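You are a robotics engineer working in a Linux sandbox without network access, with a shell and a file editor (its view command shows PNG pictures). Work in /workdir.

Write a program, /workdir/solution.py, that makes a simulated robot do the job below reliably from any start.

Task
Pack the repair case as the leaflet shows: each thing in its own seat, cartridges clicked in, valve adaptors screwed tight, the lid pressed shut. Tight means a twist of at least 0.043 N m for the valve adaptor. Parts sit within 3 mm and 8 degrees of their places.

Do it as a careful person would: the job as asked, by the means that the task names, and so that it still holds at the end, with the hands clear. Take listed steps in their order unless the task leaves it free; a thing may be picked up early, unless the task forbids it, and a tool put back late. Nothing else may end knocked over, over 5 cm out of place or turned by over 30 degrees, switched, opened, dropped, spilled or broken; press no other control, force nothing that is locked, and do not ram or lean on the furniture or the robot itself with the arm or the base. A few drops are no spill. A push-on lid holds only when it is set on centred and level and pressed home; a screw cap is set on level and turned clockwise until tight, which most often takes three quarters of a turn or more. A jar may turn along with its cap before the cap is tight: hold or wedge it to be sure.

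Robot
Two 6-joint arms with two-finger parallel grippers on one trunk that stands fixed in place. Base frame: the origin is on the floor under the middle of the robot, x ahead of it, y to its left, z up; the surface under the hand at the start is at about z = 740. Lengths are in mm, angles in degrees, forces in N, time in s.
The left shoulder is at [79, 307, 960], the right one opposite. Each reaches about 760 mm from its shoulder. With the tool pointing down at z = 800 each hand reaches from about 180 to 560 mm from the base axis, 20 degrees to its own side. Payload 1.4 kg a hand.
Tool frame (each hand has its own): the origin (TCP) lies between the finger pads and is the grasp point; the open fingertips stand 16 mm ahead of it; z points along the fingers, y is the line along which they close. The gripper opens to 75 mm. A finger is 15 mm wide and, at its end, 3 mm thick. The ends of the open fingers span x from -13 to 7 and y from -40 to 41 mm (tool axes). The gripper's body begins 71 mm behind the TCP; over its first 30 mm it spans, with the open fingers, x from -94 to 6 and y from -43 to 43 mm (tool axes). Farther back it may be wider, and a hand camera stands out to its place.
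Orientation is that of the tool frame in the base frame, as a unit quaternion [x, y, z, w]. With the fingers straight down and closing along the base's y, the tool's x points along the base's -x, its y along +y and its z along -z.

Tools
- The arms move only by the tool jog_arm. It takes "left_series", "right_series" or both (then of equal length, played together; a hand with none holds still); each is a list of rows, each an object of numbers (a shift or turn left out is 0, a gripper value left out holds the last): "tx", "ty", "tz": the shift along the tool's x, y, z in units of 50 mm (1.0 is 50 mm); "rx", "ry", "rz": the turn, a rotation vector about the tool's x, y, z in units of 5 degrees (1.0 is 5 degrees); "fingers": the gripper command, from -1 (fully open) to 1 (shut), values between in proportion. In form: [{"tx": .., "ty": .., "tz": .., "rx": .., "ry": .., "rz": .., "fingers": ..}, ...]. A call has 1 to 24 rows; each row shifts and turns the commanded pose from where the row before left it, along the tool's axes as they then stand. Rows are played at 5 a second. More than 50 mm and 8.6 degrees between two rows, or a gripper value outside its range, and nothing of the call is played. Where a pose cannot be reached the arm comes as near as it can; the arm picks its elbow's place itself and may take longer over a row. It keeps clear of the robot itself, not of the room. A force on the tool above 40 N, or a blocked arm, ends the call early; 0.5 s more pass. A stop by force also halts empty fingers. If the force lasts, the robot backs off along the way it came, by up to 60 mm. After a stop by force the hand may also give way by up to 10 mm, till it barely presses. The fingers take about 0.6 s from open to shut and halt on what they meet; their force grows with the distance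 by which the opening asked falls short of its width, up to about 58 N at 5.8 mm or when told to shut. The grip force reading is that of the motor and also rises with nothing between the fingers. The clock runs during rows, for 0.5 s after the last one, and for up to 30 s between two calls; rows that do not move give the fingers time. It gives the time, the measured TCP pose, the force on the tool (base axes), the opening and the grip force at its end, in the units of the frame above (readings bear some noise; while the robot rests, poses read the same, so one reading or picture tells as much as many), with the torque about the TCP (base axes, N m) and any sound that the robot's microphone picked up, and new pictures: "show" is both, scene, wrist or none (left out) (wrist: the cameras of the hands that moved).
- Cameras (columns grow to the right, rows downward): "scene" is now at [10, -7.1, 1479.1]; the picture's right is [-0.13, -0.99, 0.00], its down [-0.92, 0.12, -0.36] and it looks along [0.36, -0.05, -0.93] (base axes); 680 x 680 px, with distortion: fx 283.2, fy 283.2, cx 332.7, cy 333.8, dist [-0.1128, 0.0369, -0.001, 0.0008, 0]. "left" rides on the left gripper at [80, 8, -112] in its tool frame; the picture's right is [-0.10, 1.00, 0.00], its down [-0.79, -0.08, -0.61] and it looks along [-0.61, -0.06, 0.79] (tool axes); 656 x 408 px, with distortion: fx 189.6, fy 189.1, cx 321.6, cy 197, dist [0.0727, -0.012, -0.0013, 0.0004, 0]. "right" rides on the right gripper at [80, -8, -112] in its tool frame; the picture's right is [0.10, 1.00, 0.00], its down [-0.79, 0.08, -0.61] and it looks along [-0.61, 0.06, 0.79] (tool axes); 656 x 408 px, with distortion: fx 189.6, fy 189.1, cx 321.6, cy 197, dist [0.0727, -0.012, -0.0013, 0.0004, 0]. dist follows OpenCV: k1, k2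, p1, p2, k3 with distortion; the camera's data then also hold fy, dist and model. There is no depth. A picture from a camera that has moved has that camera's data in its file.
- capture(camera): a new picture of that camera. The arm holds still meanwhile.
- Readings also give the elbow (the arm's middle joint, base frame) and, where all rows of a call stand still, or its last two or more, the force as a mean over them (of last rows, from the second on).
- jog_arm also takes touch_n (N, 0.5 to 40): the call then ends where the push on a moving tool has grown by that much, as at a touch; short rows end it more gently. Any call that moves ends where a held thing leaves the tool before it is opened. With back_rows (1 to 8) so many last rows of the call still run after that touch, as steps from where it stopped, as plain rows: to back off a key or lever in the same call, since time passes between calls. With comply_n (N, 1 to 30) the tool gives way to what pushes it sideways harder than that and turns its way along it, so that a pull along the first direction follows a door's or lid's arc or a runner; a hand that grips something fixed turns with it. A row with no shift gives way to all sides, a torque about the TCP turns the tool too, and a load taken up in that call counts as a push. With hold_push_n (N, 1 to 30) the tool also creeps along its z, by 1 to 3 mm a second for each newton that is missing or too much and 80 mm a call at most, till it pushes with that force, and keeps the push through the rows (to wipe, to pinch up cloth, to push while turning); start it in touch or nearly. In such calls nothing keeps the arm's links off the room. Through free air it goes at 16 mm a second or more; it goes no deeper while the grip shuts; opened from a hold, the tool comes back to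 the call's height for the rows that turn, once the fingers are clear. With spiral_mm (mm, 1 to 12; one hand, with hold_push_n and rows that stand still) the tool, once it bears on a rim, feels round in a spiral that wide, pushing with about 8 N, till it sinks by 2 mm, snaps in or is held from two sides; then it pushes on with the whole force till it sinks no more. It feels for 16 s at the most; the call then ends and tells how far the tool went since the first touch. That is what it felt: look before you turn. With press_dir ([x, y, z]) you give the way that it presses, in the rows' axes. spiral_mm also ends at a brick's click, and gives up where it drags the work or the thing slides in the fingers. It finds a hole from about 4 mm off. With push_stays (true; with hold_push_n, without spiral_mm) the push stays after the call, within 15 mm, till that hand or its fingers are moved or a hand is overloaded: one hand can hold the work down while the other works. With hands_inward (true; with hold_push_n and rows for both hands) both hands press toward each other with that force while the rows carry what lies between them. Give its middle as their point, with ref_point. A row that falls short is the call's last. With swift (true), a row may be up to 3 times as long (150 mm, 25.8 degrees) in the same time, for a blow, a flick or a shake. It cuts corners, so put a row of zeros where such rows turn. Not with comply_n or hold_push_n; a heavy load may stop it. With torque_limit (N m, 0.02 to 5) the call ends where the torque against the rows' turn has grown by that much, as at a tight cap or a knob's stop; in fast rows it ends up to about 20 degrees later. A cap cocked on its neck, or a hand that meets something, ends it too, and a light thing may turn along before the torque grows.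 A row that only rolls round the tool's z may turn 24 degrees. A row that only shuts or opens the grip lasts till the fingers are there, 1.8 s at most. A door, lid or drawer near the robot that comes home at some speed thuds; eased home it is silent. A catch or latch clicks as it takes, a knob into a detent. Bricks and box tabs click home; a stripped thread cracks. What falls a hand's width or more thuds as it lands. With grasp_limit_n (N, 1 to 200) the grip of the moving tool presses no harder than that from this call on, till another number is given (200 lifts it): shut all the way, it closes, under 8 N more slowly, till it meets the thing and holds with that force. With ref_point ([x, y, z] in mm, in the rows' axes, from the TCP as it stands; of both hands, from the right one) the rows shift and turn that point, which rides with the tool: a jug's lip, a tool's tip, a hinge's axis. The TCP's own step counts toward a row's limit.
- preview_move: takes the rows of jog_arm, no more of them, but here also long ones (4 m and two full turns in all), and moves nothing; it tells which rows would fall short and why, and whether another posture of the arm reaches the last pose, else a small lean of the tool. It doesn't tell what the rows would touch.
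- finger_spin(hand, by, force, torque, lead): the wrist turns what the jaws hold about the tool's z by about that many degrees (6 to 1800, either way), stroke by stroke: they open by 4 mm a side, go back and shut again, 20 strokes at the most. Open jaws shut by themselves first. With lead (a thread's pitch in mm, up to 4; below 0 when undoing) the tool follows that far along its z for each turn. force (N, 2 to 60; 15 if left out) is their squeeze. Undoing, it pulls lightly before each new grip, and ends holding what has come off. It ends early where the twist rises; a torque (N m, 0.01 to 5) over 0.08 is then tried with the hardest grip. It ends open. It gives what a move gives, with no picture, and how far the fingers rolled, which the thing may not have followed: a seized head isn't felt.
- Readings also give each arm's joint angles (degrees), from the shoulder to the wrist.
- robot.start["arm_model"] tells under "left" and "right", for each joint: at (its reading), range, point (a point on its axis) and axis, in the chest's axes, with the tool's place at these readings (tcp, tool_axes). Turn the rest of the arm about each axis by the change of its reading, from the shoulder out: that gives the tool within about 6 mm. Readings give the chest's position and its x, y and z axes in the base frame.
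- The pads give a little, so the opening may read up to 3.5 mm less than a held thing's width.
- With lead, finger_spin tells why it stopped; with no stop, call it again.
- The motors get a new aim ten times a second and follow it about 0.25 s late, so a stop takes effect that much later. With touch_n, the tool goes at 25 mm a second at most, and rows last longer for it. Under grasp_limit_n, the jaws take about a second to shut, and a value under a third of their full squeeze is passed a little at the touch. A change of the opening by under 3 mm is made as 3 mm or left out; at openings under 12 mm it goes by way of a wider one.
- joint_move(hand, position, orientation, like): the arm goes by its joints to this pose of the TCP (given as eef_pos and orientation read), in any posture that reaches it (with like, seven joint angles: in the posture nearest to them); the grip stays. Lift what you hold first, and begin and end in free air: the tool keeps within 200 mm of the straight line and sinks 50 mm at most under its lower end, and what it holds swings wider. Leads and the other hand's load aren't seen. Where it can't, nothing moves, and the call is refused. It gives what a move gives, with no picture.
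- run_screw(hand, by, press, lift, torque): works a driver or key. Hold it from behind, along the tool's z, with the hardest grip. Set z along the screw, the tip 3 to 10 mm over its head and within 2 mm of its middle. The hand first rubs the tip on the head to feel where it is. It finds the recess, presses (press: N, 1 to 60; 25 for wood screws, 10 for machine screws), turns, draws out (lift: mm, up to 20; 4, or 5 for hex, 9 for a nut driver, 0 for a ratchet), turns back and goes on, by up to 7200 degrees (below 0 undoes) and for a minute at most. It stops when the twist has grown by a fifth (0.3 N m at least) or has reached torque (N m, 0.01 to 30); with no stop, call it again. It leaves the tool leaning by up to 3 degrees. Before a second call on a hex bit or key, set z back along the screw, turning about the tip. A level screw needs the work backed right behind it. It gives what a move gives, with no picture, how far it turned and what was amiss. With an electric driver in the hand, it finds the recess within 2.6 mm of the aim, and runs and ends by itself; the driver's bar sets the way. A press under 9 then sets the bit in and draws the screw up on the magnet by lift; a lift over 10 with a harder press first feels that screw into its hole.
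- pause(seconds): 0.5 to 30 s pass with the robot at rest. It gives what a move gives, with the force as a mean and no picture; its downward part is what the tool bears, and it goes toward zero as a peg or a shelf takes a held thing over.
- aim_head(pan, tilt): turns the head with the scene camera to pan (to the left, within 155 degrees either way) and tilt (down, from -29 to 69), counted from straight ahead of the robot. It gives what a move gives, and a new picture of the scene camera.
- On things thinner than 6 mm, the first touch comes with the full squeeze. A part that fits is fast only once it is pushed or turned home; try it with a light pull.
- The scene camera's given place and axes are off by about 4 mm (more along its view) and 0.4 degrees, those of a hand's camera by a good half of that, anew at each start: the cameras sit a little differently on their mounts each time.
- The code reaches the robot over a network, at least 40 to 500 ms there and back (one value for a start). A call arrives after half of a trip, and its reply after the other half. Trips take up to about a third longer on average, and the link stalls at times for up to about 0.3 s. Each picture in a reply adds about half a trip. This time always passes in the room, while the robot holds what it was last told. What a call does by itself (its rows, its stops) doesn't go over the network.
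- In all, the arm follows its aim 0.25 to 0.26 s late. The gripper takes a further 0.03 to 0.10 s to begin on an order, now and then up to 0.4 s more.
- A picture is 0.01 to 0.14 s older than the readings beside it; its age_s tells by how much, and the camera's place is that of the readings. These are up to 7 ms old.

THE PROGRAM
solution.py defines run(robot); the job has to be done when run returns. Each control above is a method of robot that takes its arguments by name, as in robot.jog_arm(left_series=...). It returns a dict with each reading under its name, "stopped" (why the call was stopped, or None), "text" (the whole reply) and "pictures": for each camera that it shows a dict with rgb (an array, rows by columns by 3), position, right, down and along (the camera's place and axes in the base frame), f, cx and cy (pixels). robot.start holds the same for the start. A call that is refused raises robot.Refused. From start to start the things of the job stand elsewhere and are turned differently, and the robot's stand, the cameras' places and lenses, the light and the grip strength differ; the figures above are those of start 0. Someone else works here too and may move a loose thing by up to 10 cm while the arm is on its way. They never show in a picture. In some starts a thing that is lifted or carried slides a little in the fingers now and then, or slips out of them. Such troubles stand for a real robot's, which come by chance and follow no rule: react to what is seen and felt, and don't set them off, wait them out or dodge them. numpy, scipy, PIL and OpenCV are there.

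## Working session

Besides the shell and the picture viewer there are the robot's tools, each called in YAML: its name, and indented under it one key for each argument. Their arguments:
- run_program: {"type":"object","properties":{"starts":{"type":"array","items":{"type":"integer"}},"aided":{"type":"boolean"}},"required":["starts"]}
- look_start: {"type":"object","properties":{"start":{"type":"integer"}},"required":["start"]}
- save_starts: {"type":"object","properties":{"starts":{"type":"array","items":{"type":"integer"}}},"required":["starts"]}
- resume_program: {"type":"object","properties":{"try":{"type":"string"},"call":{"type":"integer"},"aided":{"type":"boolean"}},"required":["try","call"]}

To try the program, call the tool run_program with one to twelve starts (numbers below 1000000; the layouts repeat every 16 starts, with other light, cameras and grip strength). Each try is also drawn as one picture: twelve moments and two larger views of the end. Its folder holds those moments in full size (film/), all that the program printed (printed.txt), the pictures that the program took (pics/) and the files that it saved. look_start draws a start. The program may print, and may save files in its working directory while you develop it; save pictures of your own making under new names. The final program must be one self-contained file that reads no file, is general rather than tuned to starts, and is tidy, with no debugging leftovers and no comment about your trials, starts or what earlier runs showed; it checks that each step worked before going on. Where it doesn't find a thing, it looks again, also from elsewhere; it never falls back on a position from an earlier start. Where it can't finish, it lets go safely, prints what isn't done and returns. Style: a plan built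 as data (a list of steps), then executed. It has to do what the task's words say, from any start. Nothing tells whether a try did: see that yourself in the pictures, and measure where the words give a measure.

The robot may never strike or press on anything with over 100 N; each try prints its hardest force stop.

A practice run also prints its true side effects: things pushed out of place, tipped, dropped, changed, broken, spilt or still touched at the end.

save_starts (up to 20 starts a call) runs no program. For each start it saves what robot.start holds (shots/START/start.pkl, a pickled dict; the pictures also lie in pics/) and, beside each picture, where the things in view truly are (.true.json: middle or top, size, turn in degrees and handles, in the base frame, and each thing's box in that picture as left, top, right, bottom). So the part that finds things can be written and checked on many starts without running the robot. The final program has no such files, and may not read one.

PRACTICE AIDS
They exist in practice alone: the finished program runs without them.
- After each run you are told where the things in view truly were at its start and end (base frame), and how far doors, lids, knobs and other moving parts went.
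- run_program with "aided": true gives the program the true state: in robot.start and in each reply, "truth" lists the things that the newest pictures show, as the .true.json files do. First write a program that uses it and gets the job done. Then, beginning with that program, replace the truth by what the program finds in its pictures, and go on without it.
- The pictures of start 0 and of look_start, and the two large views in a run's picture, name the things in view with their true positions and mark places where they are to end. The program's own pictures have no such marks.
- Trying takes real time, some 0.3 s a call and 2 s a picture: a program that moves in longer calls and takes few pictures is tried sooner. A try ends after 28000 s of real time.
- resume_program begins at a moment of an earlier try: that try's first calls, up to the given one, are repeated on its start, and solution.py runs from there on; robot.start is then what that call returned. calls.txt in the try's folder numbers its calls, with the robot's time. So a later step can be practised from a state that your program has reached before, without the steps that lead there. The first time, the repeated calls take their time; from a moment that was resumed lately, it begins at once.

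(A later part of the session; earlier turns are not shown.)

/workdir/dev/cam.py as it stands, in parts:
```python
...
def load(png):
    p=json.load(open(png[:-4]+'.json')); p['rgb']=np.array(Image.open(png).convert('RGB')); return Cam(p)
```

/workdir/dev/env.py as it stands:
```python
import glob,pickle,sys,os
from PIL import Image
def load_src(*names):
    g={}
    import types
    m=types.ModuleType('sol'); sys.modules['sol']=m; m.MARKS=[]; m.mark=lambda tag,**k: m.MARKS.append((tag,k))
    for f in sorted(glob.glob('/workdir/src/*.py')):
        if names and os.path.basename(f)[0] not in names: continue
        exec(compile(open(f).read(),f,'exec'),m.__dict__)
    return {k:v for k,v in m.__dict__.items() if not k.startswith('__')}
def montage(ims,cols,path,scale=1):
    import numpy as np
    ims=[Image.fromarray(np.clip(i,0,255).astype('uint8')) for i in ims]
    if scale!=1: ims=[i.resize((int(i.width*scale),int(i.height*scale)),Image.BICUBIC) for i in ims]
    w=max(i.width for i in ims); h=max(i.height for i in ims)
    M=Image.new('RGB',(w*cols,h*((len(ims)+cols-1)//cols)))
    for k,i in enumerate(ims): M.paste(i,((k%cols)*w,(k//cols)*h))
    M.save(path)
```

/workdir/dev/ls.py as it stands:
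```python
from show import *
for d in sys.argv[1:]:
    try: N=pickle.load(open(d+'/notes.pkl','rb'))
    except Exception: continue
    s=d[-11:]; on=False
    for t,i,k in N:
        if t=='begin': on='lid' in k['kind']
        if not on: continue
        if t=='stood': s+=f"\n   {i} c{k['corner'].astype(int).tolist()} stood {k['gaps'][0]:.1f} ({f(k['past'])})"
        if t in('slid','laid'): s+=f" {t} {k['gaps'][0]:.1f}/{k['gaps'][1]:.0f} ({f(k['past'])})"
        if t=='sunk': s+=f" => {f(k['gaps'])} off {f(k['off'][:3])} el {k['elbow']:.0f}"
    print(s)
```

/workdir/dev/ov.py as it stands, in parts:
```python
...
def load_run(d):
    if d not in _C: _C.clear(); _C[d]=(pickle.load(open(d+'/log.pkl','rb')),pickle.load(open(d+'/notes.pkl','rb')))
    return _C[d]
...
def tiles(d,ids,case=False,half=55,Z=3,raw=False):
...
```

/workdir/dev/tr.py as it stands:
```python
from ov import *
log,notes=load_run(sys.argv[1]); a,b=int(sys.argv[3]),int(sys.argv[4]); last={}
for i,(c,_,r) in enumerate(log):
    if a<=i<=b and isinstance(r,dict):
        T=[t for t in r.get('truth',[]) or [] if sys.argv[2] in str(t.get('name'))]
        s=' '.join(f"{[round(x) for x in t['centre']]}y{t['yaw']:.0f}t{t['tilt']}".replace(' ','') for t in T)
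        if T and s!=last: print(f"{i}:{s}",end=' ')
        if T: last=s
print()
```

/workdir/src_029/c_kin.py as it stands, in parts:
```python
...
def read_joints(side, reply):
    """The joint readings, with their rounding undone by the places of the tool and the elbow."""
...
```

run_program:
  starts: [30,31,58,33]
  aided: true

```text
start 30: the program ran to its end; ended at 3341 s after 1358 calls; force stops 1, the hardest at 40 N; side effects: none; picture: runs/030_start30/film.png
truly, at the start (base frame, mm): repair case middle [567.0, -117.0, 751.0], turned 96.0 degrees; tyre lever middle [482.0, 333.0, 746.0], turned 166.0 degrees; tyre lever middle [692.0, 219.0, 746.0], turned -90.0 degrees; tyre lever middle [636.0, 312.0, 746.0], turned -69.0 degrees; rim tape middle [377.0, -89.0, 748.0], turned 44.0 degrees; patch tin middle [351.0, 162.0, 749.0], turned -154.0 degrees; round spoke key middle [456.0, 257.0, 746.0], turned -125.0 degrees; brake pad middle [379.0, 221.0, 747.0], turned -80.0 degrees; brake pad middle [539.0, 84.0, 747.0], turned -108.0 degrees; glue pot middle [532.0, 244.0, 755.0], turned -98.0 degrees; marking chalk middle [480.0, 122.0, 755.0], turned -4.0 degrees; inflator head middle [491.0, 416.0, 755.0], turned -25.0 degrees; lamp cell middle [442.0, 49.0, 755.0], turned 68.0 degrees; lamp cell middle [358.0, 101.0, 755.0], turned 47.0 degrees; gas cartridge middle [391.0, -201.0, 751.0], turned 174.0 degrees; gas cartridge middle [396.0, -414.0, 751.0], turned 100.0 degrees
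truly, at the end (base frame, mm): repair case middle [417.0, -27.0, 751.0], turned 93.0 degrees; tyre lever middle [360.0, -106.0, 752.0], turned 93.0 degrees; tyre lever middle [391.0, -104.0, 752.0], turned 93.0 degrees; tyre lever middle [422.0, -103.0, 752.0], turned 93.0 degrees; rim tape middle [472.0, -132.0, 754.0], turned -117.0 degrees; patch tin middle [470.0, -76.0, 755.0], turned 90.0 degrees; round spoke key middle [470.0, -26.0, 752.0], turned -122.0 degrees; brake pad middle [464.0, 11.0, 753.0], turned -86.0 degrees; brake pad middle [463.0, 37.0, 753.0], turned -87.0 degrees; glue pot middle [472.0, 69.0, 761.0], turned 85.0 degrees; marking chalk middle [472.0, 100.0, 761.0], turned -168.0 degrees; inflator head middle [433.0, 66.0, 761.0], turned 115.0 degrees; lamp cell middle [374.0, 89.0, 761.0], turned -123.0 degrees; lamp cell middle [347.0, 88.0, 761.0], turned -102.0 degrees; gas cartridge middle [357.0, 11.0, 759.0], turned 93.0 degrees; gas cartridge middle [396.0, 14.0, 759.0], turned 93.0 degrees
lay in green lever: the green lever has slipped in the fingers
screw on valve adaptor 2: the arm was stopped
stand in lamp cell 2: the lamp cell has slipped in the fingers
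real 2906 cpu 286

start 31: the program ran to its end; ended at 2924 s after 1286 calls; force stops 0; side effects: none; picture: runs/030_start31/film.png
truly, at the start (base frame, mm): repair case middle [484.0, -116.0, 751.0], turned 92.0 degrees; tyre lever middle [520.0, 213.0, 746.0], turned -90.0 degrees; tyre lever middle [476.0, 384.0, 746.0], turned 137.0 degrees; tyre lever middle [674.0, 201.0, 746.0], turned 22.0 degrees; rim tape middle [397.0, 143.0, 748.0], turned 78.0 degrees; patch tin middle [342.0, 213.0, 749.0], turned 44.0 degrees; round spoke key middle [302.0, 129.0, 746.0], turned 4.0 degrees; brake pad middle [307.0, 292.0, 747.0], turned 37.0 degrees; brake pad middle [619.0, -26.0, 747.0], turned -176.0 degrees; glue pot middle [476.0, 69.0, 755.0], turned 105.0 degrees; marking chalk middle [340.0, 19.0, 755.0], turned -128.0 degrees; inflator head middle [357.0, -258.0, 755.0], turned 58.0 degrees; lamp cell middle [536.0, 124.0, 755.0], turned 46.0 degrees; lamp cell middle [621.0, 37.0, 755.0], turned 33.0 degrees; gas cartridge middle [295.0, -419.0, 751.0], turned -25.0 degrees; gas cartridge middle [343.0, -547.0, 751.0], turned -57.0 degrees
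truly, at the end (base frame, mm): repair case middle [423.0, -130.0, 751.0], turned 113.0 degrees; tyre lever middle [398.0, -223.0, 752.0], turned 113.0 degrees; tyre lever middle [426.0, -212.0, 752.0], turned 113.0 degrees; tyre lever middle [454.0, -199.0, 752.0], turned 113.0 degrees; rim tape middle [512.0, -209.0, 754.0], turned -138.0 degrees; patch tin middle [490.0, -157.0, 755.0], turned -143.0 degrees; round spoke key middle [473.0, -110.0, 752.0], turned 132.0 degrees; brake pad middle [454.0, -77.0, 753.0], turned 113.0 degrees; brake pad middle [444.0, -53.0, 753.0], turned -67.0 degrees; glue pot middle [442.0, -21.0, 761.0], turned 98.0 degrees; marking chalk middle [432.0, 9.0, 761.0], turned -74.0 degrees; inflator head middle [407.0, -37.0, 761.0], turned 127.0 degrees; lamp cell middle [318.0, -46.0, 761.0], turned 31.0 degrees; lamp cell middle [342.0, -35.0, 761.0], turned -36.0 degrees; gas cartridge middle [389.0, -98.0, 759.0], turned 112.0 degrees; gas cartridge middle [354.0, -113.0, 759.0], turned 113.0 degrees
real 2614 cpu 191

start 58: the program ran to its end; ended at 2617 s after 1007 calls; force stops 0; side effects: none; picture: runs/030_start58/film.png
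truly, at the start (base frame, mm): repair case middle [353.0, -64.0, 751.0], turned -90.0 degrees; tyre lever middle [428.0, 326.0, 746.0], turned -84.0 degrees; tyre lever middle [266.0, 280.0, 746.0], turned -51.0 degrees; tyre lever middle [529.0, 334.0, 746.0], turned -168.0 degrees; rim tape middle [204.0, 382.0, 748.0], turned -95.0 degrees; patch tin middle [365.0, 357.0, 749.0], turned -117.0 degrees; round spoke key middle [494.0, 72.0, 746.0], turned 40.0 degrees; brake pad middle [185.0, 284.0, 747.0], turned 173.0 degrees; brake pad middle [333.0, 176.0, 747.0], turned 174.0 degrees; glue pot middle [503.0, 230.0, 755.0], turned 12.0 degrees; marking chalk middle [345.0, 415.0, 755.0], turned -171.0 degrees; inflator head middle [321.0, 121.0, 755.0], turned -131.0 degrees; lamp cell middle [453.0, 132.0, 755.0], turned 108.0 degrees; lamp cell middle [656.0, 297.0, 755.0], turned -153.0 degrees; gas cartridge middle [253.0, -398.0, 751.0], turned -20.0 degrees; gas cartridge middle [212.0, -541.0, 751.0], turned 42.0 degrees
truly, at the end (base frame, mm): repair case middle [346.0, -51.0, 751.0], turned -98.0 degrees; tyre lever middle [416.0, 15.0, 752.0], turned -98.0 degrees; tyre lever middle [385.0, 20.0, 752.0], turned -98.0 degrees; tyre lever middle [354.0, 24.0, 752.0], turned -98.0 degrees; rim tape middle [310.0, 63.0, 754.0], turned -88.0 degrees; patch tin middle [303.0, 8.0, 755.0], turned -35.0 degrees; round spoke key middle [293.0, -41.0, 752.0], turned -133.0 degrees; brake pad middle [287.0, -105.0, 753.0], turned -98.0 degrees; brake pad middle [291.0, -79.0, 753.0], turned -98.0 degrees; glue pot middle [273.0, -133.0, 761.0], turned -40.0 degrees; marking chalk middle [266.0, -164.0, 761.0], turned -89.0 degrees; inflator head middle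 [311.0, -139.0, 761.0], turned 175.0 degrees; lamp cell middle [392.0, -177.0, 761.0], turned -95.0 degrees; lamp cell middle [366.0, -173.0, 761.0], turned 18.0 degrees; gas cartridge middle [359.0, -95.0, 759.0], turned -99.0 degrees; gas cartridge middle [396.0, -101.0, 759.0], turned -98.0 degrees
screw on valve adaptor 2: the fingers missed the valve adaptor
real 2418 cpu 173

start 33: the program ran to its end; ended at 2865 s after 1106 calls; force stops 0; side effects: none; picture: runs/030_start33/film.png
truly, at the start (base frame, mm): repair case middle [485.0, -157.0, 751.0], turned 97.0 degrees; tyre lever middle [516.0, 113.0, 746.0], turned 6.0 degrees; tyre lever middle [448.0, 282.0, 746.0], turned -87.0 degrees; tyre lever middle [776.0, 146.0, 746.0], turned 39.0 degrees; rim tape middle [391.0, 139.0, 748.0], turned 40.0 degrees; patch tin middle [375.0, 245.0, 749.0], turned 156.0 degrees; round spoke key middle [684.0, 113.0, 746.0], turned 84.0 degrees; brake pad middle [663.0, -40.0, 747.0], turned -83.0 degrees; brake pad middle [451.0, 57.0, 747.0], turned -163.0 degrees; glue pot middle [320.0, 168.0, 755.0], turned 129.0 degrees; marking chalk middle [323.0, 342.0, 755.0], turned -164.0 degrees; inflator head middle [349.0, -108.0, 755.0], turned -49.0 degrees; lamp cell middle [388.0, 79.0, 755.0], turned -69.0 degrees; lamp cell middle [568.0, 195.0, 755.0], turned 170.0 degrees; gas cartridge middle [391.0, -406.0, 751.0], turned -74.0 degrees; gas cartridge middle [375.0, -574.0, 751.0], turned 145.0 degrees
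truly, at the end (base frame, mm): repair case middle [420.0, -146.0, 751.0], turned 97.0 degrees; tyre lever middle [369.0, -229.0, 752.0], turned 97.0 degrees; tyre lever middle [400.0, -225.0, 752.0], turned 97.0 degrees; tyre lever middle [431.0, -222.0, 752.0], turned 97.0 degrees; rim tape middle [483.0, -247.0, 754.0], turned -104.0 degrees; patch tin middle [477.0, -192.0, 755.0], turned 29.0 degrees; round spoke key middle [474.0, -141.0, 752.0], turned -119.0 degrees; brake pad middle [462.0, -78.0, 753.0], turned -83.0 degrees; brake pad middle [465.0, -104.0, 753.0], turned -83.0 degrees; glue pot middle [469.0, -46.0, 761.0], turned -74.0 degrees; marking chalk middle [467.0, -15.0, 761.0], turned -112.0 degrees; inflator head middle [431.0, -52.0, 761.0], turned 153.0 degrees; lamp cell middle [343.0, -35.0, 761.0], turned 117.0 degrees; gas cartridge middle [359.0, -110.0, 759.0], turned 97.0 degrees; gas cartridge middle [397.0, -106.0, 759.0], turned 97.0 degrees; valve adaptor middle [398.0, -26.0, 760.0], turned -7.0 degrees
real 2555 cpu 178
```

```bash
cd /workdir/dev; cat sm.py | head -40; python3 sm.py ../runs/030* | fold -w 220 | head -120; python3 ls.py ../runs/030*; ls ../runs/030_start30
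```

```text
from ov import *
def sh(n): return n.replace('lay in ','').replace('stand in ','').replace('click in ','').replace('screw on ','').replace('press on ','').replace(' lever','').replace('valve ','').replace('lamp ','').replace('brake ','')
for d in sys.argv[1:]:
    log,notes=load_run(d); B=[(i,k['kind']) for t,i,k in notes if t=='begin']+[(len(log),'')]; o=[]
    for (a,n),(b,_) in zip(B,B[1:]):
        N=[(t,k) for t,i,k in notes if a<=i<b or i==b and t in('trouble',)]
        c=lambda w: sum(t==w for t,k in N)
        snd=[str(log[i][2].get('heard'))[:14] for i in range(a+1,min(b+1,len(log))) if isinstance(log[i][2],dict) and log[i][2].get('heard')]
        o.append(f"{sh(n)[:9]}@{a}+{b-a}"+(f" p{c('plan')}" if c('plan')>1 else '')+(f" s{c('sunk')}" if c('sunk')>1 else '')+(f" T{c('trouble')}" if c('trouble') else '')+(f" pull{c('pull')}" if c('pull') else '')+(f" {snd}" if snd else ''))
    print(d[8:],' | '.join(o))
    tr=next((l[2]['truth'] for l in log[::-1] if isinstance(l[2],dict) and l[2].get('truth')),[])
    print('   ',[(t['name'][-8:],t['centre'],t['yaw'],t['tilt']) for t in tr if any(w in t['name'] for w in('lid','adaptor','case'))])
030_start30 look roun@0+78 | bring the@78+149 p7 | green@227+167 p4 T1 pull1 | yellow@394+123 p2 pull2 | blue@517+32 | cartridge@549+31 ['snap'] | cartridge@580+25 ['snap'] | spoke key@605+39 | patch tin@644+49 s2 | rim 
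tape@693+24 | pad 1@717+27 | pad 2@744+29 | adaptor 1@773+167 p2 | adaptor 2@940+204 p3 T1 | cell 1@1144+26 | cell 2@1170+45 p2 T1 | inflator @1215+29 | chalk@1244+21 | glue pot@1265+26 | lid@1291+64 p2 ['snap'] | stand 
cle@1355+4
    [('air case', [417.0, -27.0, 751.0], 93.0, 0)]
030_start31 look roun@0+80 | bring the@80+63 p3 | green@143+53 p2 | yellow@196+53 p2 | blue@249+53 p2 | cartridge@302+38 ['snap'] | cartridge@340+33 ['snap'] | spoke key@373+45 s3 | patch tin@418+49 p2 | rim tape@467+46 
p2 | pad 1@513+51 p2 | pad 2@564+55 p2 | adaptor 1@619+167 p2 | adaptor 2@786+176 p2 | cell 1@962+28 | cell 2@990+47 p2 | inflator @1037+121 s4 | chalk@1158+28 | glue pot@1186+29 | lid@1215+68 p2 s2 ['snap'] | stand cle@
1283+4
    [('air case', [423.0, -130.0, 751.0], 113.0, 0)]
030_start33 look roun@0+55 | bring the@55+30 | green@85+77 p3 pull1 | yellow@162+51 p2 | blue@213+53 p2 | cartridge@266+35 ['snap'] | cartridge@301+25 ['snap'] | spoke key@326+68 p3 | patch tin@394+42 p2 | rim tape@436+4
9 p2 | pad 1@485+49 p2 | pad 2@534+52 p2 | adaptor 1@586+160 p2 | adaptor 2@746+166 p2 | cell 1@912+38 | cell 2@950+31 | inflator @981+36 | chalk@1017+30 | glue pot@1047+25 | lid@1072+31 ['snap'] | stand cle@1103+4
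    [('air case', [420.0, -146.0, 751.0], 97.0, 0), (' adaptor', [398.0, -26.0, 760.0], -7.0, 0)]
030_start58 look roun@0+75 | bring the@75+63 p3 | green@138+47 p2 | yellow@185+29 | blue@214+31 | cartridge@245+36 ['snap'] | cartridge@281+44 p2 ['snap'] | spoke key@325+30 | patch tin@355+22 | rim tape@377+23 | pad 1@4
00+28 | pad 2@428+39 p2 | adaptor 1@467+136 | adaptor 2@603+173 p3 T1 | cell 1@776+48 p2 | cell 2@824+54 p2 | inflator @878+28 | chalk@906+34 | glue pot@940+27 | lid@967+37 ['snap'] | stand cle@1004+4
    [('air case', [346.0, -51.0, 751.0], -98.0, 0)]
030_start30
   1342 c[-1, 1] stood -11.6 (-2.8 -3.1) slid -12.8/26 (-1.4 -4.0) laid -11.4/10 (-2.5 -2.0) slid -12.4/21 (-3.9 -.9) laid -9.3/-5 (-2.8 -.5) => -9.6 -4.6 off 2.1 -.7 1.3 el 71
030_start31
   1261 c[-1, 1] stood -3.1 (-6.5 -12.4) => -2.0 30 off 6.2 -12.8 22 el 102
   1270 c[-1, 1] stood -9.1 (-.7 -2.4) slid -8.7/22 (2.0 -2.6) laid -10.0/12 (1.0 -2.2) slid -9.8/23 (-.0 -1.9) laid -7.0/-4 (.2 .2) => -7.7 -4.2 off 1.1 .0 2.5 el 94
030_start33
   1090 c[-1, 1] stood -6.8 (-5.0 -5.5) slid -7.6/23 (1.4 -3.8) laid -8.0/12 (.8 -1.8) slid -7.5/21 (-.4 -.2) laid -7.4/-5 (.3 -.9) => -6.9 -4.8 off .8 -.7 2.6 el 89
030_start58
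   989 c[-1, -1] stood -8.6 (-6.7 -4.2) slid -10.4/27 (.2 -3.7) laid -7.8/11 (.5 -2.1) slid -8.5/19 (-.1 .9) laid -6.4/-3 (-.2 .6) => -8.9 -2.9 off -.8 .3 2.5 el 90
calls.txt
film
film.png
log.pkl
notes.pkl
pics
printed.txt
solution.py
```

View /workdir/runs/030_start30/film.png

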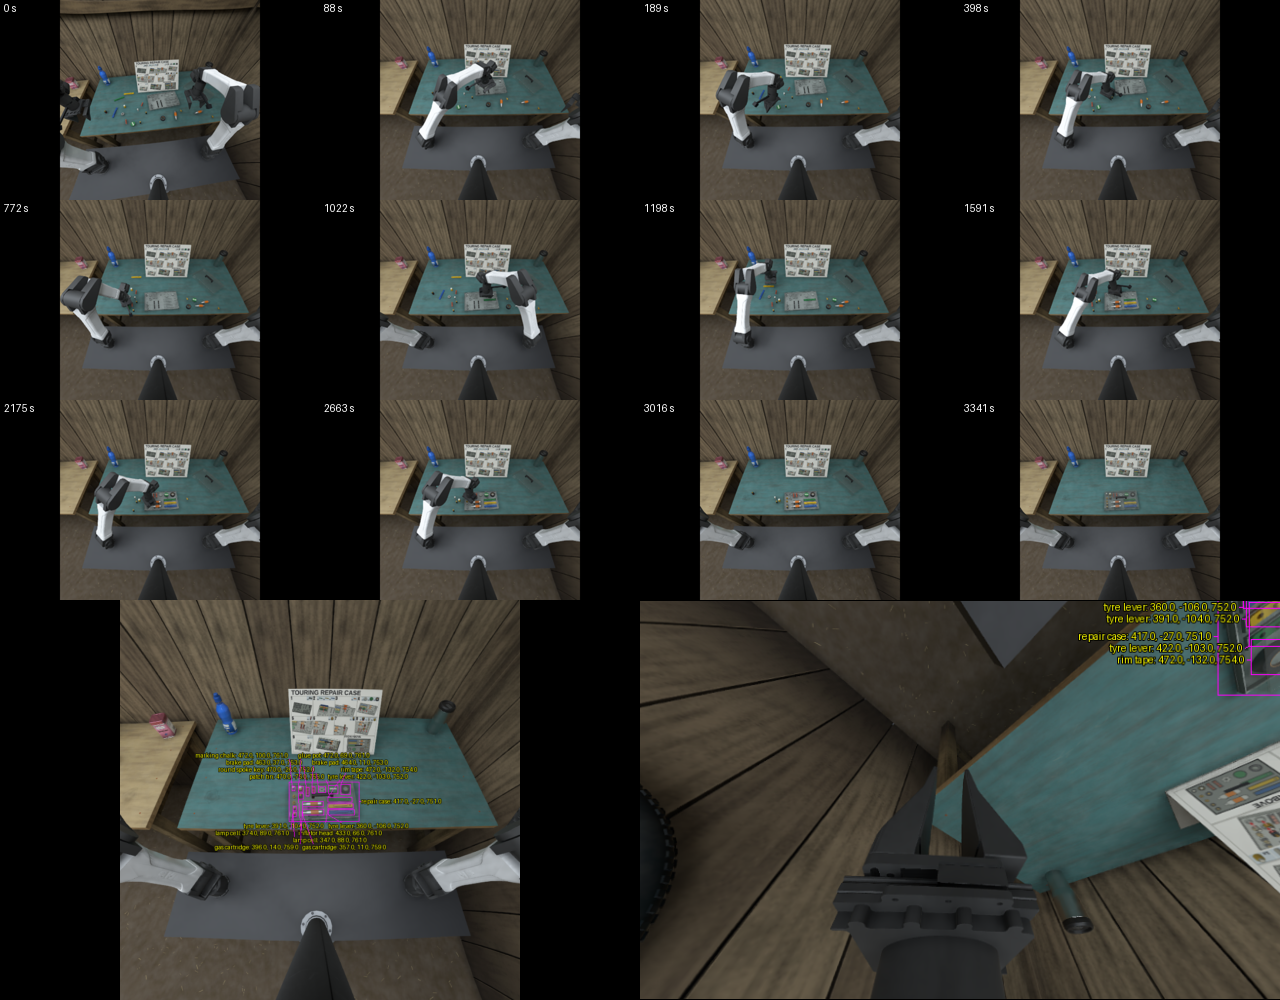

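```bash
cd /workdir/dev; cat show.py; python3 show.py ../runs/030_start30 green | fold -w 220 | head -50; python3 show.py ../runs/030_start30 "cell 2" | fold -w 220 | head -30
```

```text
from env import *
import numpy as np
np.set_printoptions(linewidth=220,suppress=True,precision=1)
globals().update(load_src('a'))
def f(b): return "None" if b is None else ' '.join(f'{x:.1f}'.replace('0.','.') if abs(x)<1 else f'{x:.1f}' if abs(x)<20 else f'{x:.0f}' for x in np.ravel(b))
def lines(d):
    for t,i,k in pickle.load(open(d+'/notes.pkl','rb')):
        if t in('find','lidview','seek','play','state') and '-f' not in sys.argv: continue
        if '-q' in sys.argv and (t in('over','thing','touch','load','shut') or t=='held' and k['likeness'][7]>max(.1,k['likeness'].max()-.12) or t=='case' and k['score']>.6): continue
        if t in('load','thing'): e=k['found']@inverse(k['guess']); c=k['guess'][:3,3]; s=f"{t}{i} {k['score']:.2f} [{f(np.r_[carry(e,c)-c,to_six(e)[3:]])}]"
        elif t=='done': s=f'done{i}'
        elif t=='held': L=k['likeness']; s=f"held{i} {L[7]:.2f}"+(f"/{L.max():.2f}@{L.argmax()-7}" if L.argmax()!=7 else '')
        elif t=='case':
            if k['score']>.7 and '-v' not in sys.argv: continue
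            s=f"case{i} {k['score']:.2f} [{f(k['change'])}]"
        else: s=f"{t}{i} "+' '.join((f'{a}={b}' if isinstance(b,str) or isinstance(b,list) and a!='gaps' else a*bool(b) if isinstance(b,(bool,np.bool_)) else f'{a}={f(b)}') for a,b in k.items() if not(isinstance(b,np.ndarray) and b.ndim>1) and a not in('sways','side'if t!='plan' else '','kind' if t in('height','packed') else ''))
        yield t,' '.join(s.split())
if __name__=='__main__':
    W=[w for w in sys.argv[2:] if w[0]!='-']; on=not W
    for t,s in lines(sys.argv[1]):
        if t=='begin': on=not W or any(w in s for w in W)
        if on: print(('\n' if t=='begin' else '')+s,end=' | ')
    print()

begin227 kind=lay in green lever | pull227 kind=green lever cost=9.3 tilt=32 way=-83 35 elbow=58 | thing233 0.79 [-4.1 3.1 .8 -.0 .0 -.5] | thing235 0.72 [-.1 -.5 .4 -.0 .0 .0] | pin235 rise=-.5 joints=-3.3 63 60 24 87 8
6 | thing237 0.70 [-.0 .0 -.6 -.0 -.0 -.1] | pin237 rise=.3 joints=-3.3 63 61 23 87 86 | rest240 off=6.0 -.6 2.4 kind=green lever score=1.0 | pulled243 share=1.0 off=6.5 -2.6 2.0 kind=green lever score=1.0 | follow246 sc
ore=.9 change=-2.9 -1.3 .1 -.1 .0 -.3 | plan267 kind=green lever cost=28 side=left tilt=.0 | thing270 0.60 [-1.4 .5 -2.2 -.0 -.0 -.8] | touch273 rise=2.0 elbow=49 lean=.2 | thing274 0.62 [-.8 1.4 .2 -.0 -.0 .1] | shut275
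 opening=15.0 off=-.0 -.6 tips=.0 | plan282 kind=green lever cost=17.3 side=left direct tilt=23 | thing285 0.75 [1.3 -.2 .7 -.0 .0 .2] | touch288 rise=-2.4 elbow=133 lean=23 finely | thing289 0.64 [1.3 .5 -2.2 -.0 .0 -.1
] | shut298 opening=8.0 off=20 -1.2 tips=7.8 | again301 likeness=None | load301 0.19 [-4.6 -3.5 .0 -.0 .0 .4] | trouble301 why=the green lever has slipped in the fingers | follow313 score=.9 change=.0 .0 .1 -.1 .0 -.0 | 
plan333 kind=green lever cost=21 side=right tilt=45 | thing338 0.71 [6.2 2.2 4.1 .0 -.0 .7] | touch341 rise=-4.9 elbow=44 lean=46 | thing342 0.54 [4.3 3.8 -3.7 .0 -.0 .3] | shut348 opening=14.8 off=-2.2 -4.5 tips=1.8 | p
lan356 kind=green lever cost=1.7 side=right direct tilt=.0 | thing360 0.67 [.3 2.2 -.2 .0 .0 -.0] | touch363 rise=-.8 elbow=85 lean=.0 finely | thing364 0.65 [.2 -2.0 -1.9 .0 -.0 -.1] | shut372 opening=7.0 off=-.0 -1.5 t
ips=7.1 | again375 likeness=None | load375 0.88 [.6 .0 .0 .0 .0 -.0] | held378 0.53 | over378 gap=12.0 change=.0 2.0 .0 -3.0 1.7 -.2 lean=.1 | held383 0.54 | over383 gap=12.8 change=.0 2.0 .0 -.0 1.1 .1 lean=.1 | shoved3
89 depth=1.9 went=2.1 1.5 .2 past=-.5 .5 corner=1.0 1.0 | held391 0.45 | sunk391 elbow=92 lean=.7 gaps=-4.9 -3.9 off=.1 .2 -.3 -.7 .5 -.2 | packed394 score=.6 off=-.6 1.0 1.3 | 

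begin1170 kind=stand in lamp cell 2 | plan1170 kind=lamp cell cost=1.6 side=left direct tilt=.0 | thing1173 0.89 [-.2 -2.8 -5.6 -.0 -.0 -.0] | touch1176 rise=.2 elbow=94 lean=.2 finely | thing1177 0.92 [1.4 -1.9 -2.7 .0 
-.0 .0] | shut1180 opening=11.0 off=.3 -1.0 tips=12.4 | again1183 likeness=None | load1183 0.02 [-7.5 5.9 .0 .0 -.0 .0] | trouble1183 why=the lamp cell has slipped in the fingers | follow1192 score=.8 change=1.0 -.2 .0 -
.0 .0 -.1 | plan1192 kind=lamp cell cost=2.2 side=left direct tilt=.0 | thing1196 0.96 [-1.3 -3.7 -.0 -.0 .0 .0] | touch1199 rise=1.9 elbow=110 lean=.3 finely | thing1200 0.75 [-.2 .1 -.2 .0 .0 -.0] | shut1203 opening=11
.0 off=.6 .3 tips=12.4 | again1206 likeness=None | load1206 0.74 [-.2 .6 -.0 .0 .0 -.0] | held1208 0.48 | over1208 gap=12.8 change=.0 2.0 .0 1.0 .3 .0 lean=.5 | held1212 0.45 | sunk1212 elbow=97 lean=.4 gaps=-10.0 -9.9 o
ff=-.5 .2 -1.0 .0 .3 .1 | packed1215 score=.7 off=-.6 -.2 -.4 | 
```

```bash
cd /workdir/dev; tail -12 ov.py; cat rw.py; python3 - <<'E'
from ov import *
d='../runs/030_start30'
T=tiles(d,[289,301,1177,1183],half=75,Z=2)+tiles(d,[289,301,1177,1183],half=75,Z=2,raw=True)
montage(T,4,'../v/ov.png')
E
python3 tr.py ../runs/030_start30 "lamp cell" 1170 1200; python3 tr.py ../runs/030_start30 "tyre lever" 282 315
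```

```text
    log,notes=load_run(d); out=[]
    for t,i,k in notes:
        if i in ids and 'camera' in k:
            P,r=pic_at(log,i,k['side']); P.camera=k['camera']; K=KINDS[k['kind']]
            ms=[(K.mesh.moved(k['found']),(255,0,255))]+([(CASE_MESH.moved(k['case']),(0,255,255))] if case and 'case' in k else [])
            c=carry(k['found'],K.centre)
            if raw: out.append(tile(P,c,[],half,Z,f"{t}{i}"))
            out.append(tile(P,c,ms,half,Z,f"{t}{i} {k['score']:.2f}"))
    return out
if __name__=='__main__':
    a=sys.argv; ids=[int(x) for x in a[2:] if x.isdigit()]
    montage(tiles(a[1],ids,'case' in a,raw='raw' in a),4,'/workdir/v/ov.png')
from ov import *
# usage: rw.py run side ids... [zN]  raw pictures
log,notes=load_run(sys.argv[1]); side=sys.argv[2]; out=[]
for i in [int(x) for x in sys.argv[3:] if x.isdigit()]:
    P,r=pic_at(log,i,side); im=(255*(np.clip(P.rgb,0,255)/255)**0.75).astype(np.uint8).copy(); cv2.putText(im,str(i),(3,16),0,0.6,(255,255,0),1); out.append(im)
montage(out,2,'/workdir/v/ov.png')
1170:[399,183,755]y-82t0 [347,88,761]y-102t0 1180:[399,183,755]y-82t1 [347,88,761]y-102t0 1181:[403,181,763]y-82t1 [347,88,761]y-102t0 1182:[404,182,788]y-82t1 [347,88,761]y-102t0 1184:[408,179,772]y-82t3 [347,88,761]y-102t0 1185:[399,183,755]y-82t1 [347,88,761]y-102t0 1187:[399,182,755]y-82t0 [347,88,761]y-102t0 
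282:[482,333,746]y166t0 [692,219,746]y-90t0 [381,261,746]y-150t0 298:[482,333,746]y166t0 [692,219,746]y-90t0 [381,263,747]y-150t0 299:[482,333,746]y166t0 [692,219,746]y-90t0 [381,262,746]y-149t0 
```

View /workdir/v/ov.png

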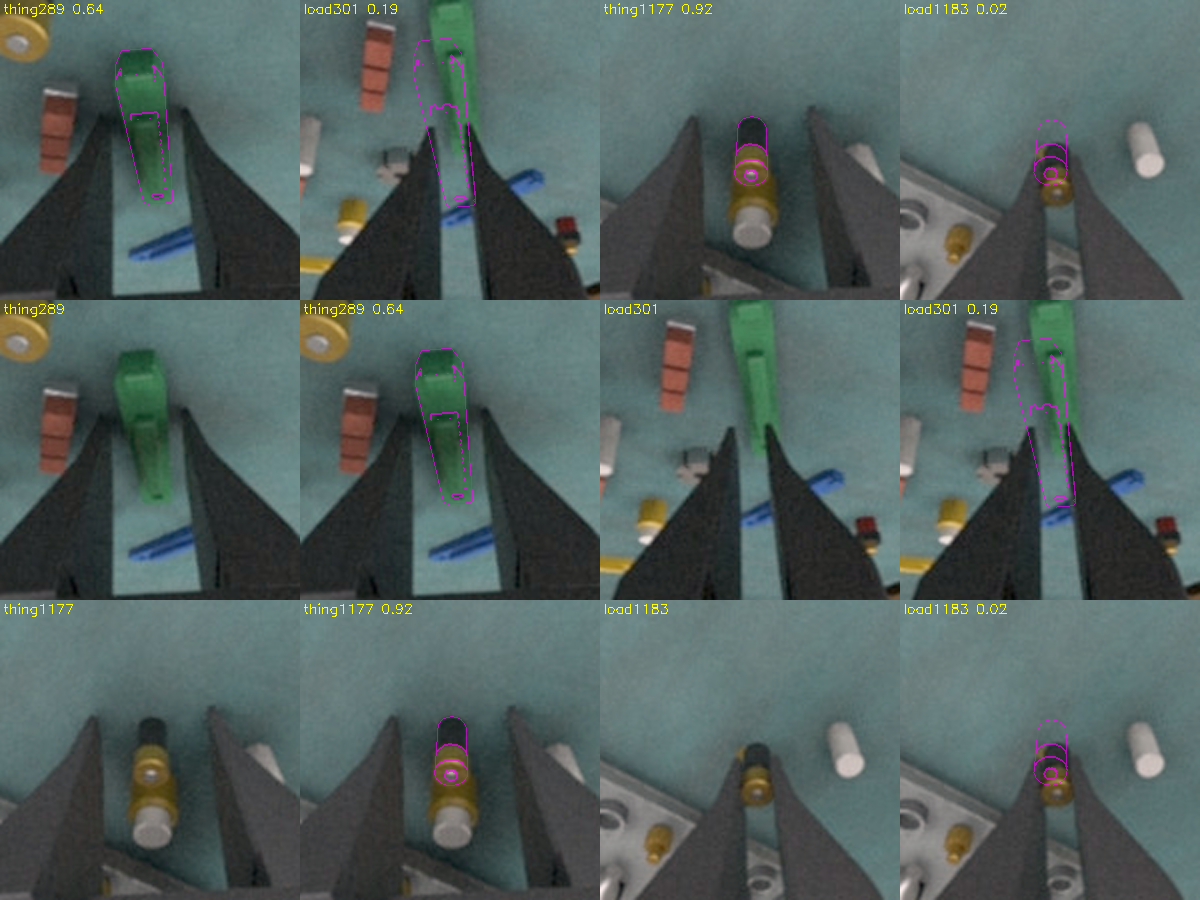

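```bash
cd /workdir/dev; python3 show.py ../runs/030_start30 "adaptor 2" | fold -w 220 | head -12; python3 show.py ../runs/030_start31 "inflator" "lid" "spoke" | fold -w 220 | head -40;  python3 show.py ../runs/030_start58 "adaptor 2" | fold -w 220 | head -6
```

```text
begin940 kind=screw on valve adaptor 2 | plan940 kind=valve adaptor cost=27 side=right tilt=23 | thing946 0.79 [-1.5 1.5 -8.6 -.0 -.0 .6] | touch949 rise=-.5 elbow=63 lean=23 | thing950 0.72 [1.5 1.7 -8.3 .0 -.0 -.4] | s
hut956 opening=13.7 off=-2.6 .8 tips=.3 | trouble959 why=the arm was stopped | follow971 score=.8 change=.4 .1 .0 -.0 .0 -.4 | plan971 kind=valve adaptor cost=19.3 side=right tilt=30 | thing974 0.81 [-1.9 -.3 -6.1 -.0 -.
0 -4.1] | touch977 rise=.1 elbow=112 lean=30 | thing978 0.73 [.2 .7 -6.9 -.0 -.0 -.5] | shut979 opening=13.7 off=-2.4 -.8 tips=.1 | plan987 kind=valve adaptor cost=1.5 side=left direct tilt=.0 | thing993 0.72 [-4.4 -7.0 
-4.2 -.0 .0 -.0] | touch996 rise=1.9 elbow=119 lean=.5 finely | thing997 0.66 [-.1 .1 .2 -.0 .0 -.0] | shut1001 opening=13.4 off=-.4 -.3 tips=2.9 | again1004 likeness=None | load1004 0.48 [.4 .0 -.0 -.0 .0 -.0] | held100
7 0.65 | over1007 gap=12.1 change=.0 1.7 .0 1.7 .7 .0 lean=.4 | held1011 0.66 | over1011 gap=12.4 change=.0 1.7 .0 .4 1.8 .0 lean=.4 | held1015 0.47 | over1015 gap=10.4 change=.0 1.4 .0 .0 .3 .0 lean=.4 | held1017 0.35/0
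.49@1 | sunk1017 elbow=79 lean=.8 gaps=-4.3 -4.2 off=.4 .2 -.8 -.1 -.4 -.3 | twist1020 turns=.5 stopped=None tips=15.6 moment=6.0 | closed1028 opening=13.8 off=.3 .0 -.7 | twist1030 turns=1.1 stopped=None tips=14.7 momen
t=5.0 | closed1041 opening=13.7 off=-.6 .0 -1.4 | twist1043 turns=1.7 stopped=None tips=13.9 moment=.0 | closed1051 opening=13.8 off=.6 .6 -.2 | twist1053 turns=2.2 stopped=None tips=14.7 moment=-1.0 | closed1061 opening
=13.6 off=-.1 .3 -1.0 | twist1063 turns=2.8 stopped=None tips=13.5 moment=-4.0 | closed1071 opening=13.8 off=.1 .1 -.4 | twist1073 turns=3.4 stopped=None tips=13.7 moment=3.0 | closed1081 opening=13.7 off=-.1 -.6 .2 | tw
ist1083 turns=4.0 stopped=None tips=14.0 moment=1.0 | closed1091 opening=13.7 off=-.1 -.5 .1 | twist1093 turns=4.6 stopped=None tips=13.3 moment=6.0 | closed1101 opening=13.6 off=-.2 -.4 .0 | twist1103 turns=5.2 stopped=
None tips=13.2 moment=5.0 | closed1111 opening=13.6 off=.2 .7 -.9 | twist1113 turns=5.7 stopped=None tips=11.9 moment=5.0 | closed1121 opening=13.7 off=-.4 -.5 -1.3 | twist1123 turns=6.3 stopped=None tips=11.2 moment=14.
0 | closed1131 opening=13.8 off=-.1 .1 -.5 | twist1132 turns=6.4 stopped=stopped in row 3 (left hand): the torque grew tips=12.0 moment=-13.0 | closed1141 opening=13.8 off=1.3 -.1 .2 | twist1142 turns=6.4 stopped=stopped

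begin373 kind=lay in spoke key | plan373 kind=spoke key cost=2.0 side=right direct tilt=.0 | thing376 0.69 [2.5 1.1 3.4 .0 .0 -.0] | touch379 rise=-3.0 elbow=64 lean=.4 finely | thing380 0.60 [1.0 -.6 .3 .0 -.0 .0] | shu
t387 opening=28 off=-.5 -1.2 tips=1.1 | again390 likeness=None | load390 0.68 [-.3 .1 .0 .0 .0 .0] | held394 0.50 | over394 gap=11.2 change=.0 1.4 .0 .1 5.2 .0 lean=1.7 | held397 0.45 | over397 gap=10.1 change=.0 1.4 .0 
-.0 -.2 .0 lean=1.7 | held399 0.49 | sunk399 elbow=75 lean=.3 gaps=3.9 4.4 off=-1.0 -2.4 18.0 -.1 .8 .3 | held401 0.45 | over401 gap=12.4 change=.0 1.7 .0 4.2 -1.2 .0 lean=.7 | held403 0.42 | over403 gap=12.4 change=.0 1
.7 .0 -.0 -.4 .0 lean=.7 | held406 0.46 | sunk406 elbow=75 lean=1.1 gaps=3.9 4.0 off=-.9 -1.9 17.8 -.1 -.3 .0 | held408 0.42 | over408 gap=9.5 change=.0 1.4 .0 1.8 -1.8 .0 lean=.6 | held413 0.41 | over413 gap=9.1 change=
.0 1.3 .0 .2 -.2 .0 lean=.5 | held415 0.33 | sunk415 elbow=76 lean=1.5 gaps=-11.9 -11.5 off=1.4 .3 2.1 .4 -.7 .1 | packed418 score=.5 off=.7 -.1 1.8 | 
begin1037 kind=stand in inflator head | plan1037 kind=inflator head cost=1.5 side=right direct tilt=.0 | thing1042 0.82 [-.0 -.9 -5.9 -.0 -.0 .0] | touch1046 rise=4.2 elbow=131 lean=.7 finely | thing1047 0.68 [1.1 -2.3 -
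2.7 -.0 -.0 .0] | shut1050 opening=19.5 off=-1.2 .2 tips=9.4 | again1053 likeness=None | load1053 0.83 [.3 -.6 -.0 -.0 -.0 .0] | held1055 0.79 | over1055 gap=10.6 change=.0 1.4 .0 -4.3 2.0 .0 lean=1.2 | held1062 0.79 | o
ver1062 gap=10.1 change=.0 1.5 .0 1.1 -.6 .0 lean=1.4 | held1069 0.78 | over1069 gap=10.3 change=.0 1.5 .0 .6 -.1 .0 lean=1.5 | held1077 0.67 | sunk1077 elbow=85 lean=2.0 gaps=.3 .9 off=2.8 1.2 7.7 1.3 -1.5 -.2 | held107
9 0.80 | over1079 gap=10.8 change=.0 1.5 .0 3.2 -.3 .0 lean=1.4 | held1086 0.77 | over1086 gap=10.1 change=.0 1.5 .0 .8 -.7 .0 lean=1.5 | held1093 0.81 | over1093 gap=10.2 change=.0 1.4 .0 .6 .1 .0 lean=1.5 | held1101 0.
69 | sunk1101 elbow=85 lean=2.0 gaps=-.1 .6 off=2.5 1.8 7.3 1.6 -1.3 -.2 | held1103 0.76 | over1103 gap=11.8 change=.0 1.6 .0 2.8 .9 .0 lean=1.5 | held1110 0.77 | over1110 gap=11.0 change=.0 1.6 .0 1.3 -.2 .0 lean=1.6 | 
held1117 0.72 | over1117 gap=10.3 change=.0 1.5 .0 1.7 -.1 .0 lean=1.6 | held1124 0.78 | over1124 gap=9.7 change=.0 1.4 .0 .4 -1.2 .0 lean=1.6 | held1131 0.76 | over1131 gap=10.1 change=.0 1.4 .0 .5 .2 .0 lean=1.7 | held
1139 0.69 | sunk1139 elbow=85 lean=2.0 gaps=-.0 .6 off=2.9 1.5 7.4 1.4 -1.5 -.2 | held1141 0.79 | over1141 gap=11.4 change=.0 1.6 .0 4.2 -.2 .0 lean=1.4 | held1148 0.77 | over1148 gap=10.7 change=.0 1.5 .0 .9 -.5 .0 lean
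=1.4 | held1155 0.65 | sunk1155 elbow=85 lean=1.2 gaps=-7.7 -7.3 off=.4 -.2 -.4 .9 -.8 -.2 | packed1158 score=.8 off=-.1 -.6 -.8 | 
begin1215 kind=press on lid | plan1215 kind=lid cost=18.9 side=right tilt=45 | thing1221 0.82 [1.6 .0 .3 -.0 -.0 1.8] | touch1224 rise=-4.2 elbow=46 lean=46 | thing1225 0.74 [5.0 -1.3 -1.2 -.0 -.0 .1] | shut1230 opening=
13.6 off=6.1 -2.6 tips=36 | plan1237 kind=lid cost=1.5 side=right direct tilt=.0 | thing1240 0.86 [3.2 3.6 -2.7 -.0 .0 -.2] | touch1243 rise=-1.5 elbow=84 lean=.2 finely | thing1244 0.83 [1.4 .7 -2.3 -.0 .0 -.1] | shut12
51 opening=13.8 off=-2.2 -.5 tips=35 | again1254 likeness=None | load1254 0.79 [.8 .5 -.0 -.0 .0 -.0] | case1256 0.47 [-.6 -3.0 .6 -1.1 -.2 .1] | held1256 0.19/0.29@1 | lid1256 score=82 change=.0 .6 .0 | over1256 gap=22 
change=.0 2.9 .0 -3.7 .1 -.7 lean=.1 | case1259 0.48 [.8 -.3 -.3 -.2 .3 .1] | held1259 0.21/0.22@1 | lid1259 score=84 change=.3 -.8 .0 | over1259 gap=20 change=.0 2.8 .0 1.5 .0 -.4 lean=.3 | stood1261 gaps=-3.1 31 past=-
6.5 -12.4 corner=-1.0 1.0 | case1262 0.44 [.2 1.0 -.1 -.2 -.5 .1] | held1262 0.24/0.24@1 | lid1262 score=83 change=.4 -1.3 .0 | sunk1262 elbow=102 lean=7.7 gaps=-2.0 30 off=6.2 -12.8 22 -7.3 -2.1 -.1 | case1264 0.50 [-.8
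 -.7 .7 .3 -.1 -.3] | held1264 0.26/0.26@1 | lid1264 score=85 change=.3 -1.4 .0 | over1264 gap=12.2 change=.0 1.3 .0 10.5 .6 .1 lean=.6 | case1267 0.43 [.7 -.0 -.3 .2 .3 .2] | held1267 0.20/0.26@1 | lid1267 score=84 chan
ge=-.1 .7 .0 | over1267 gap=16.3 change=.0 1.7 .0 -1.7 -.1 -.0 lean=.1 | stood1270 gaps=-9.1 12.5 past=-.7 -2.4 corner=-1.0 1.0 | slid1271 gaps=-8.7 22 past=2.0 -2.6 | laid1272 gaps=-10.0 12.4 past=1.0 -2.2 | slid1273 ga
ps=-9.8 23 past=-.0 -1.9 | laid1274 gaps=-7.0 -4.3 past=.2 .2 | case1275 0.46 [-.7 1.1 -.3 -.0 -.2 .1] | held1275 0.29 | lid1275 score=84 change=.0 -.0 .0 | sunk1275 elbow=94 lean=.4 gaps=-7.7 -4.2 off=1.1 .0 2.5 .3 .5 .
2 | 

begin603 kind=screw on valve adaptor 2 | plan603 kind=valve adaptor cost=27 side=right tilt=23 | thing608 0.74 [-3.1 2.0 -7.0 .0 -.0 1.6] | touch611 rise=-5.5 elbow=125 lean=21 | thing612 0.69 [1.1 1.4 -11.3 .0 -.0 -.6] 
| shut617 opening=.0 off=-12.6 .7 tips=10.3 | trouble618 why=the fingers missed the valve adaptor | follow622 score=.8 change=-1.4 .2 .0 .0 -.0 .3 | plan622 kind=valve adaptor cost=34 side=right tilt=23 | thing624 0.76 [
-3.0 1.0 -7.2 -.0 -.0 9.0] | touch627 rise=-4.6 elbow=126 lean=21 | thing628 0.72 [1.7 1.0 -8.8 .0 -.0 .1] | shut633 opening=13.3 off=-5.5 -.6 tips=3.3 | plan640 kind=valve adaptor cost=1.6 side=right direct tilt=.0 | th
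ing644 0.71 [-.5 -3.6 -8.7 -.0 .0 -.0] | touch647 rise=3.4 elbow=146 lean=1.0 finely | thing648 0.64 [-.2 -1.3 -2.8 -.0 .0 .0] | shut651 opening=13.7 off=-1.0 .4 tips=2.7 | again654 likeness=None | load654 0.54 [-.0 -.6 
-.0 -.0 -.0 -.0] | held657 0.45 | over657 gap=13.8 change=.0 3.2 .0 .2 1.2 .0 lean=.7 | held660 0.48 | over660 gap=14.1 change=.0 3.2 .0 .0 .1 .0 lean=.7 | held662 0.52 | sunk662 elbow=124 lean=.8 gaps=-3.2 -3.0 off=-.0 
```

```bash
cd /workdir/dev; cat > ld.py <<'E'
from ov import *
import glob
for d in sorted(glob.glob('../runs/02[4-9]*')+glob.glob('../runs/03*')):
    if not os.path.exists(d+'/notes.pkl'): continue
    notes=pickle.load(open(d+'/notes.pkl','rb')); cur=None; S=[]
    for t,i,k in notes+[('begin',0,{'kind':''})]:
        if t=='begin':
            if len(S)>1 and not any(w in cur for w in('lever','pad','lid')): print(d[8:],cur[-14:],' '.join(f"({k['off'][0]:.1f},{k['off'][1]:.1f} g{k['gaps'][0]:.0f})" for k in S))
            cur=k['kind']; S=[]
        if t=='sunk': S.append(k)
E
python3 ld.py; python3 - <<'E'
from ov import *
log,notes=load_run('../runs/030_start31')
np.set_printoptions(precision=2)
for i in range(1054,1080):
    r=log[i][2]; print(i,len(log[i][1].get('right_series',[])),read_joints('right',r))
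E
```

```text
024_start0 alve adaptor 1 (-0.6,0.2 g-3) (-1.5,-0.5 g3) (-0.6,0.4 g-3) (-0.8,1.7 g-0) (-0.0,-0.4 g2) (-0.7,0.6 g-3) (-0.8,-0.5 g-4)
024_start14 y in spoke key (-3.8,-1.4 g7) (-3.0,-1.5 g6) (-1.3,-1.5 g6) (-4.2,-2.0 g6) (-3.7,4.0 g-3) (0.2,-0.4 g-15)
024_start7 alve adaptor 1 (-0.0,-0.5 g-4) (-0.0,-0.5 g-4) (-0.1,-0.5 g-4) (-0.1,-0.3 g-4) (-0.1,0.4 g-4)
024_start7 in lamp cell 1 (-0.5,-0.5 g-1) (1.2,1.1 g3) (0.7,0.3 g-3) (0.2,-0.9 g0) (0.7,1.9 g3) (-0.0,-0.4 g-3) (3.0,2.1 g3) (-0.7,0.5 g-3) (0.3,-0.3 g-11)
024_start9 alve adaptor 1 (-1.1,-0.4 g-3) (0.8,-0.8 g-3) (2.5,0.4 g3) (0.7,-0.5 g-3) (1.0,1.4 g3) (-0.5,-1.3 g-1) (0.8,-0.9 g-2) (0.0,-0.1 g3) (0.1,1.5 g-2) (-1.4,-0.1 g-3) (-0.0,-0.9 g3) (-1.5,-0.0 g-3) (-0.8,-0.5 g3) (-1.4,-0.1 g-3) (0.9,-1.4 g3) (-1.9,0.4 g-3) (0.2,-0.8 g-5)
027_start19 in cartridge 1 (-1.7,0.5 g-14) (-2.8,0.8 g-8) (1.8,0.7 g-11)
027_start19 alve adaptor 2 (-0.9,-1.3 g-0) (0.3,1.0 g-3)
027_start19  inflator head (-2.3,2.8 g0) (0.3,-0.4 g-7)
027_start20 in cartridge 2 (-0.7,-0.0 g-12) (-0.6,-0.1 g-12) (0.3,0.2 g-11) (0.2,0.4 g-14)
027_start20 alve adaptor 2 (-0.2,-0.7 g-2) (-0.7,-0.4 g-2)
028_start23 stand in chalk (-0.3,-1.0 g0) (-2.7,-1.0 g-0) (-1.4,-0.2 g0) (-1.7,-1.0 g0) (-3.5,-1.0 g-0) (-1.0,-1.8 g-0) (-0.4,-1.5 g0) (-5.1,-0.8 g0)
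029_start39 in cartridge 1 (2.6,-1.6 g-14) (3.3,-3.0 g-8) (3.2,-2.2 g-7)
029_start39 stand in chalk (-7.5,-1.2 g-3) (-9.9,-7.7 g-12) (-0.8,-0.2 g-7)
030_start30 y in patch tin (3.1,-0.0 g-1) (-0.3,0.7 g-5)
030_start31 y in spoke key (-1.0,-2.4 g4) (-0.9,-1.9 g4) (1.4,0.3 g-12)
030_start31  inflator head (2.8,1.2 g0) (2.5,1.8 g-0) (2.9,1.5 g-0) (0.4,-0.2 g-8)
1054 19 [32.19 45.53 84.98 48.21 89.6  84.8 ]
1055 1 [32.15 45.52 84.98 48.22 89.58 84.8 ]
1056 2 [32.15 45.52 84.97 46.16 90.79 84.91]
1057 2 [32.24 45.54 84.97 46.69 90.38 84.9 ]
1058 2 [32.21 45.5  85.03 46.72 90.4  84.9 ]
1059 2 [32.17 45.56 84.94 46.86 90.41 84.91]
1060 2 [32.15 45.53 84.96 46.84 90.43 84.91]
1061 2 [32.11 45.56 84.94 46.85 90.4  84.91]
1062 1 [32.15 45.56 84.94 46.85 90.42 84.91]
1063 2 [32.17 45.58 84.88 46.88 90.31 84.9 ]
1064 2 [32.12 45.58 84.89 46.91 90.29 84.9 ]
1065 2 [32.11 45.59 84.87 46.99 90.29 84.9 ]
1066 2 [32.17 45.54 84.9  46.97 90.32 84.9 ]
1067 2 [32.09 45.55 84.92 47.01 90.31 84.8 ]
1068 2 [32.15 45.53 84.92 46.99 90.29 84.9 ]
1069 1 [32.18 45.52 84.92 47.   90.32 84.9 ]
1070 2 [32.11 45.54 84.91 47.   90.3  84.8 ]
1071 2 [32.11 45.53 84.91 47.   90.3  84.8 ]
1072 2 [32.14 45.53 84.91 46.99 90.29 84.8 ]
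1073 2 [32.15 45.51 84.91 47.   90.29 84.9 ]
1074 2 [32.18 45.52 84.92 47.   90.32 84.9 ]
1075 2 [32.17 45.52 84.91 47.1  90.32 84.9 ]
1076 13 [32.08 47.11 84.82 46.61 90.1  84.9 ]
1077 1 [32.08 47.1  84.81 46.61 90.1  84.8 ]
1078 7 [32.15 45.5  84.83 46.52 90.09 84.9 ]
1079 1 [32.15 45.51 84.84 46.53 90.09 84.9 ]
```

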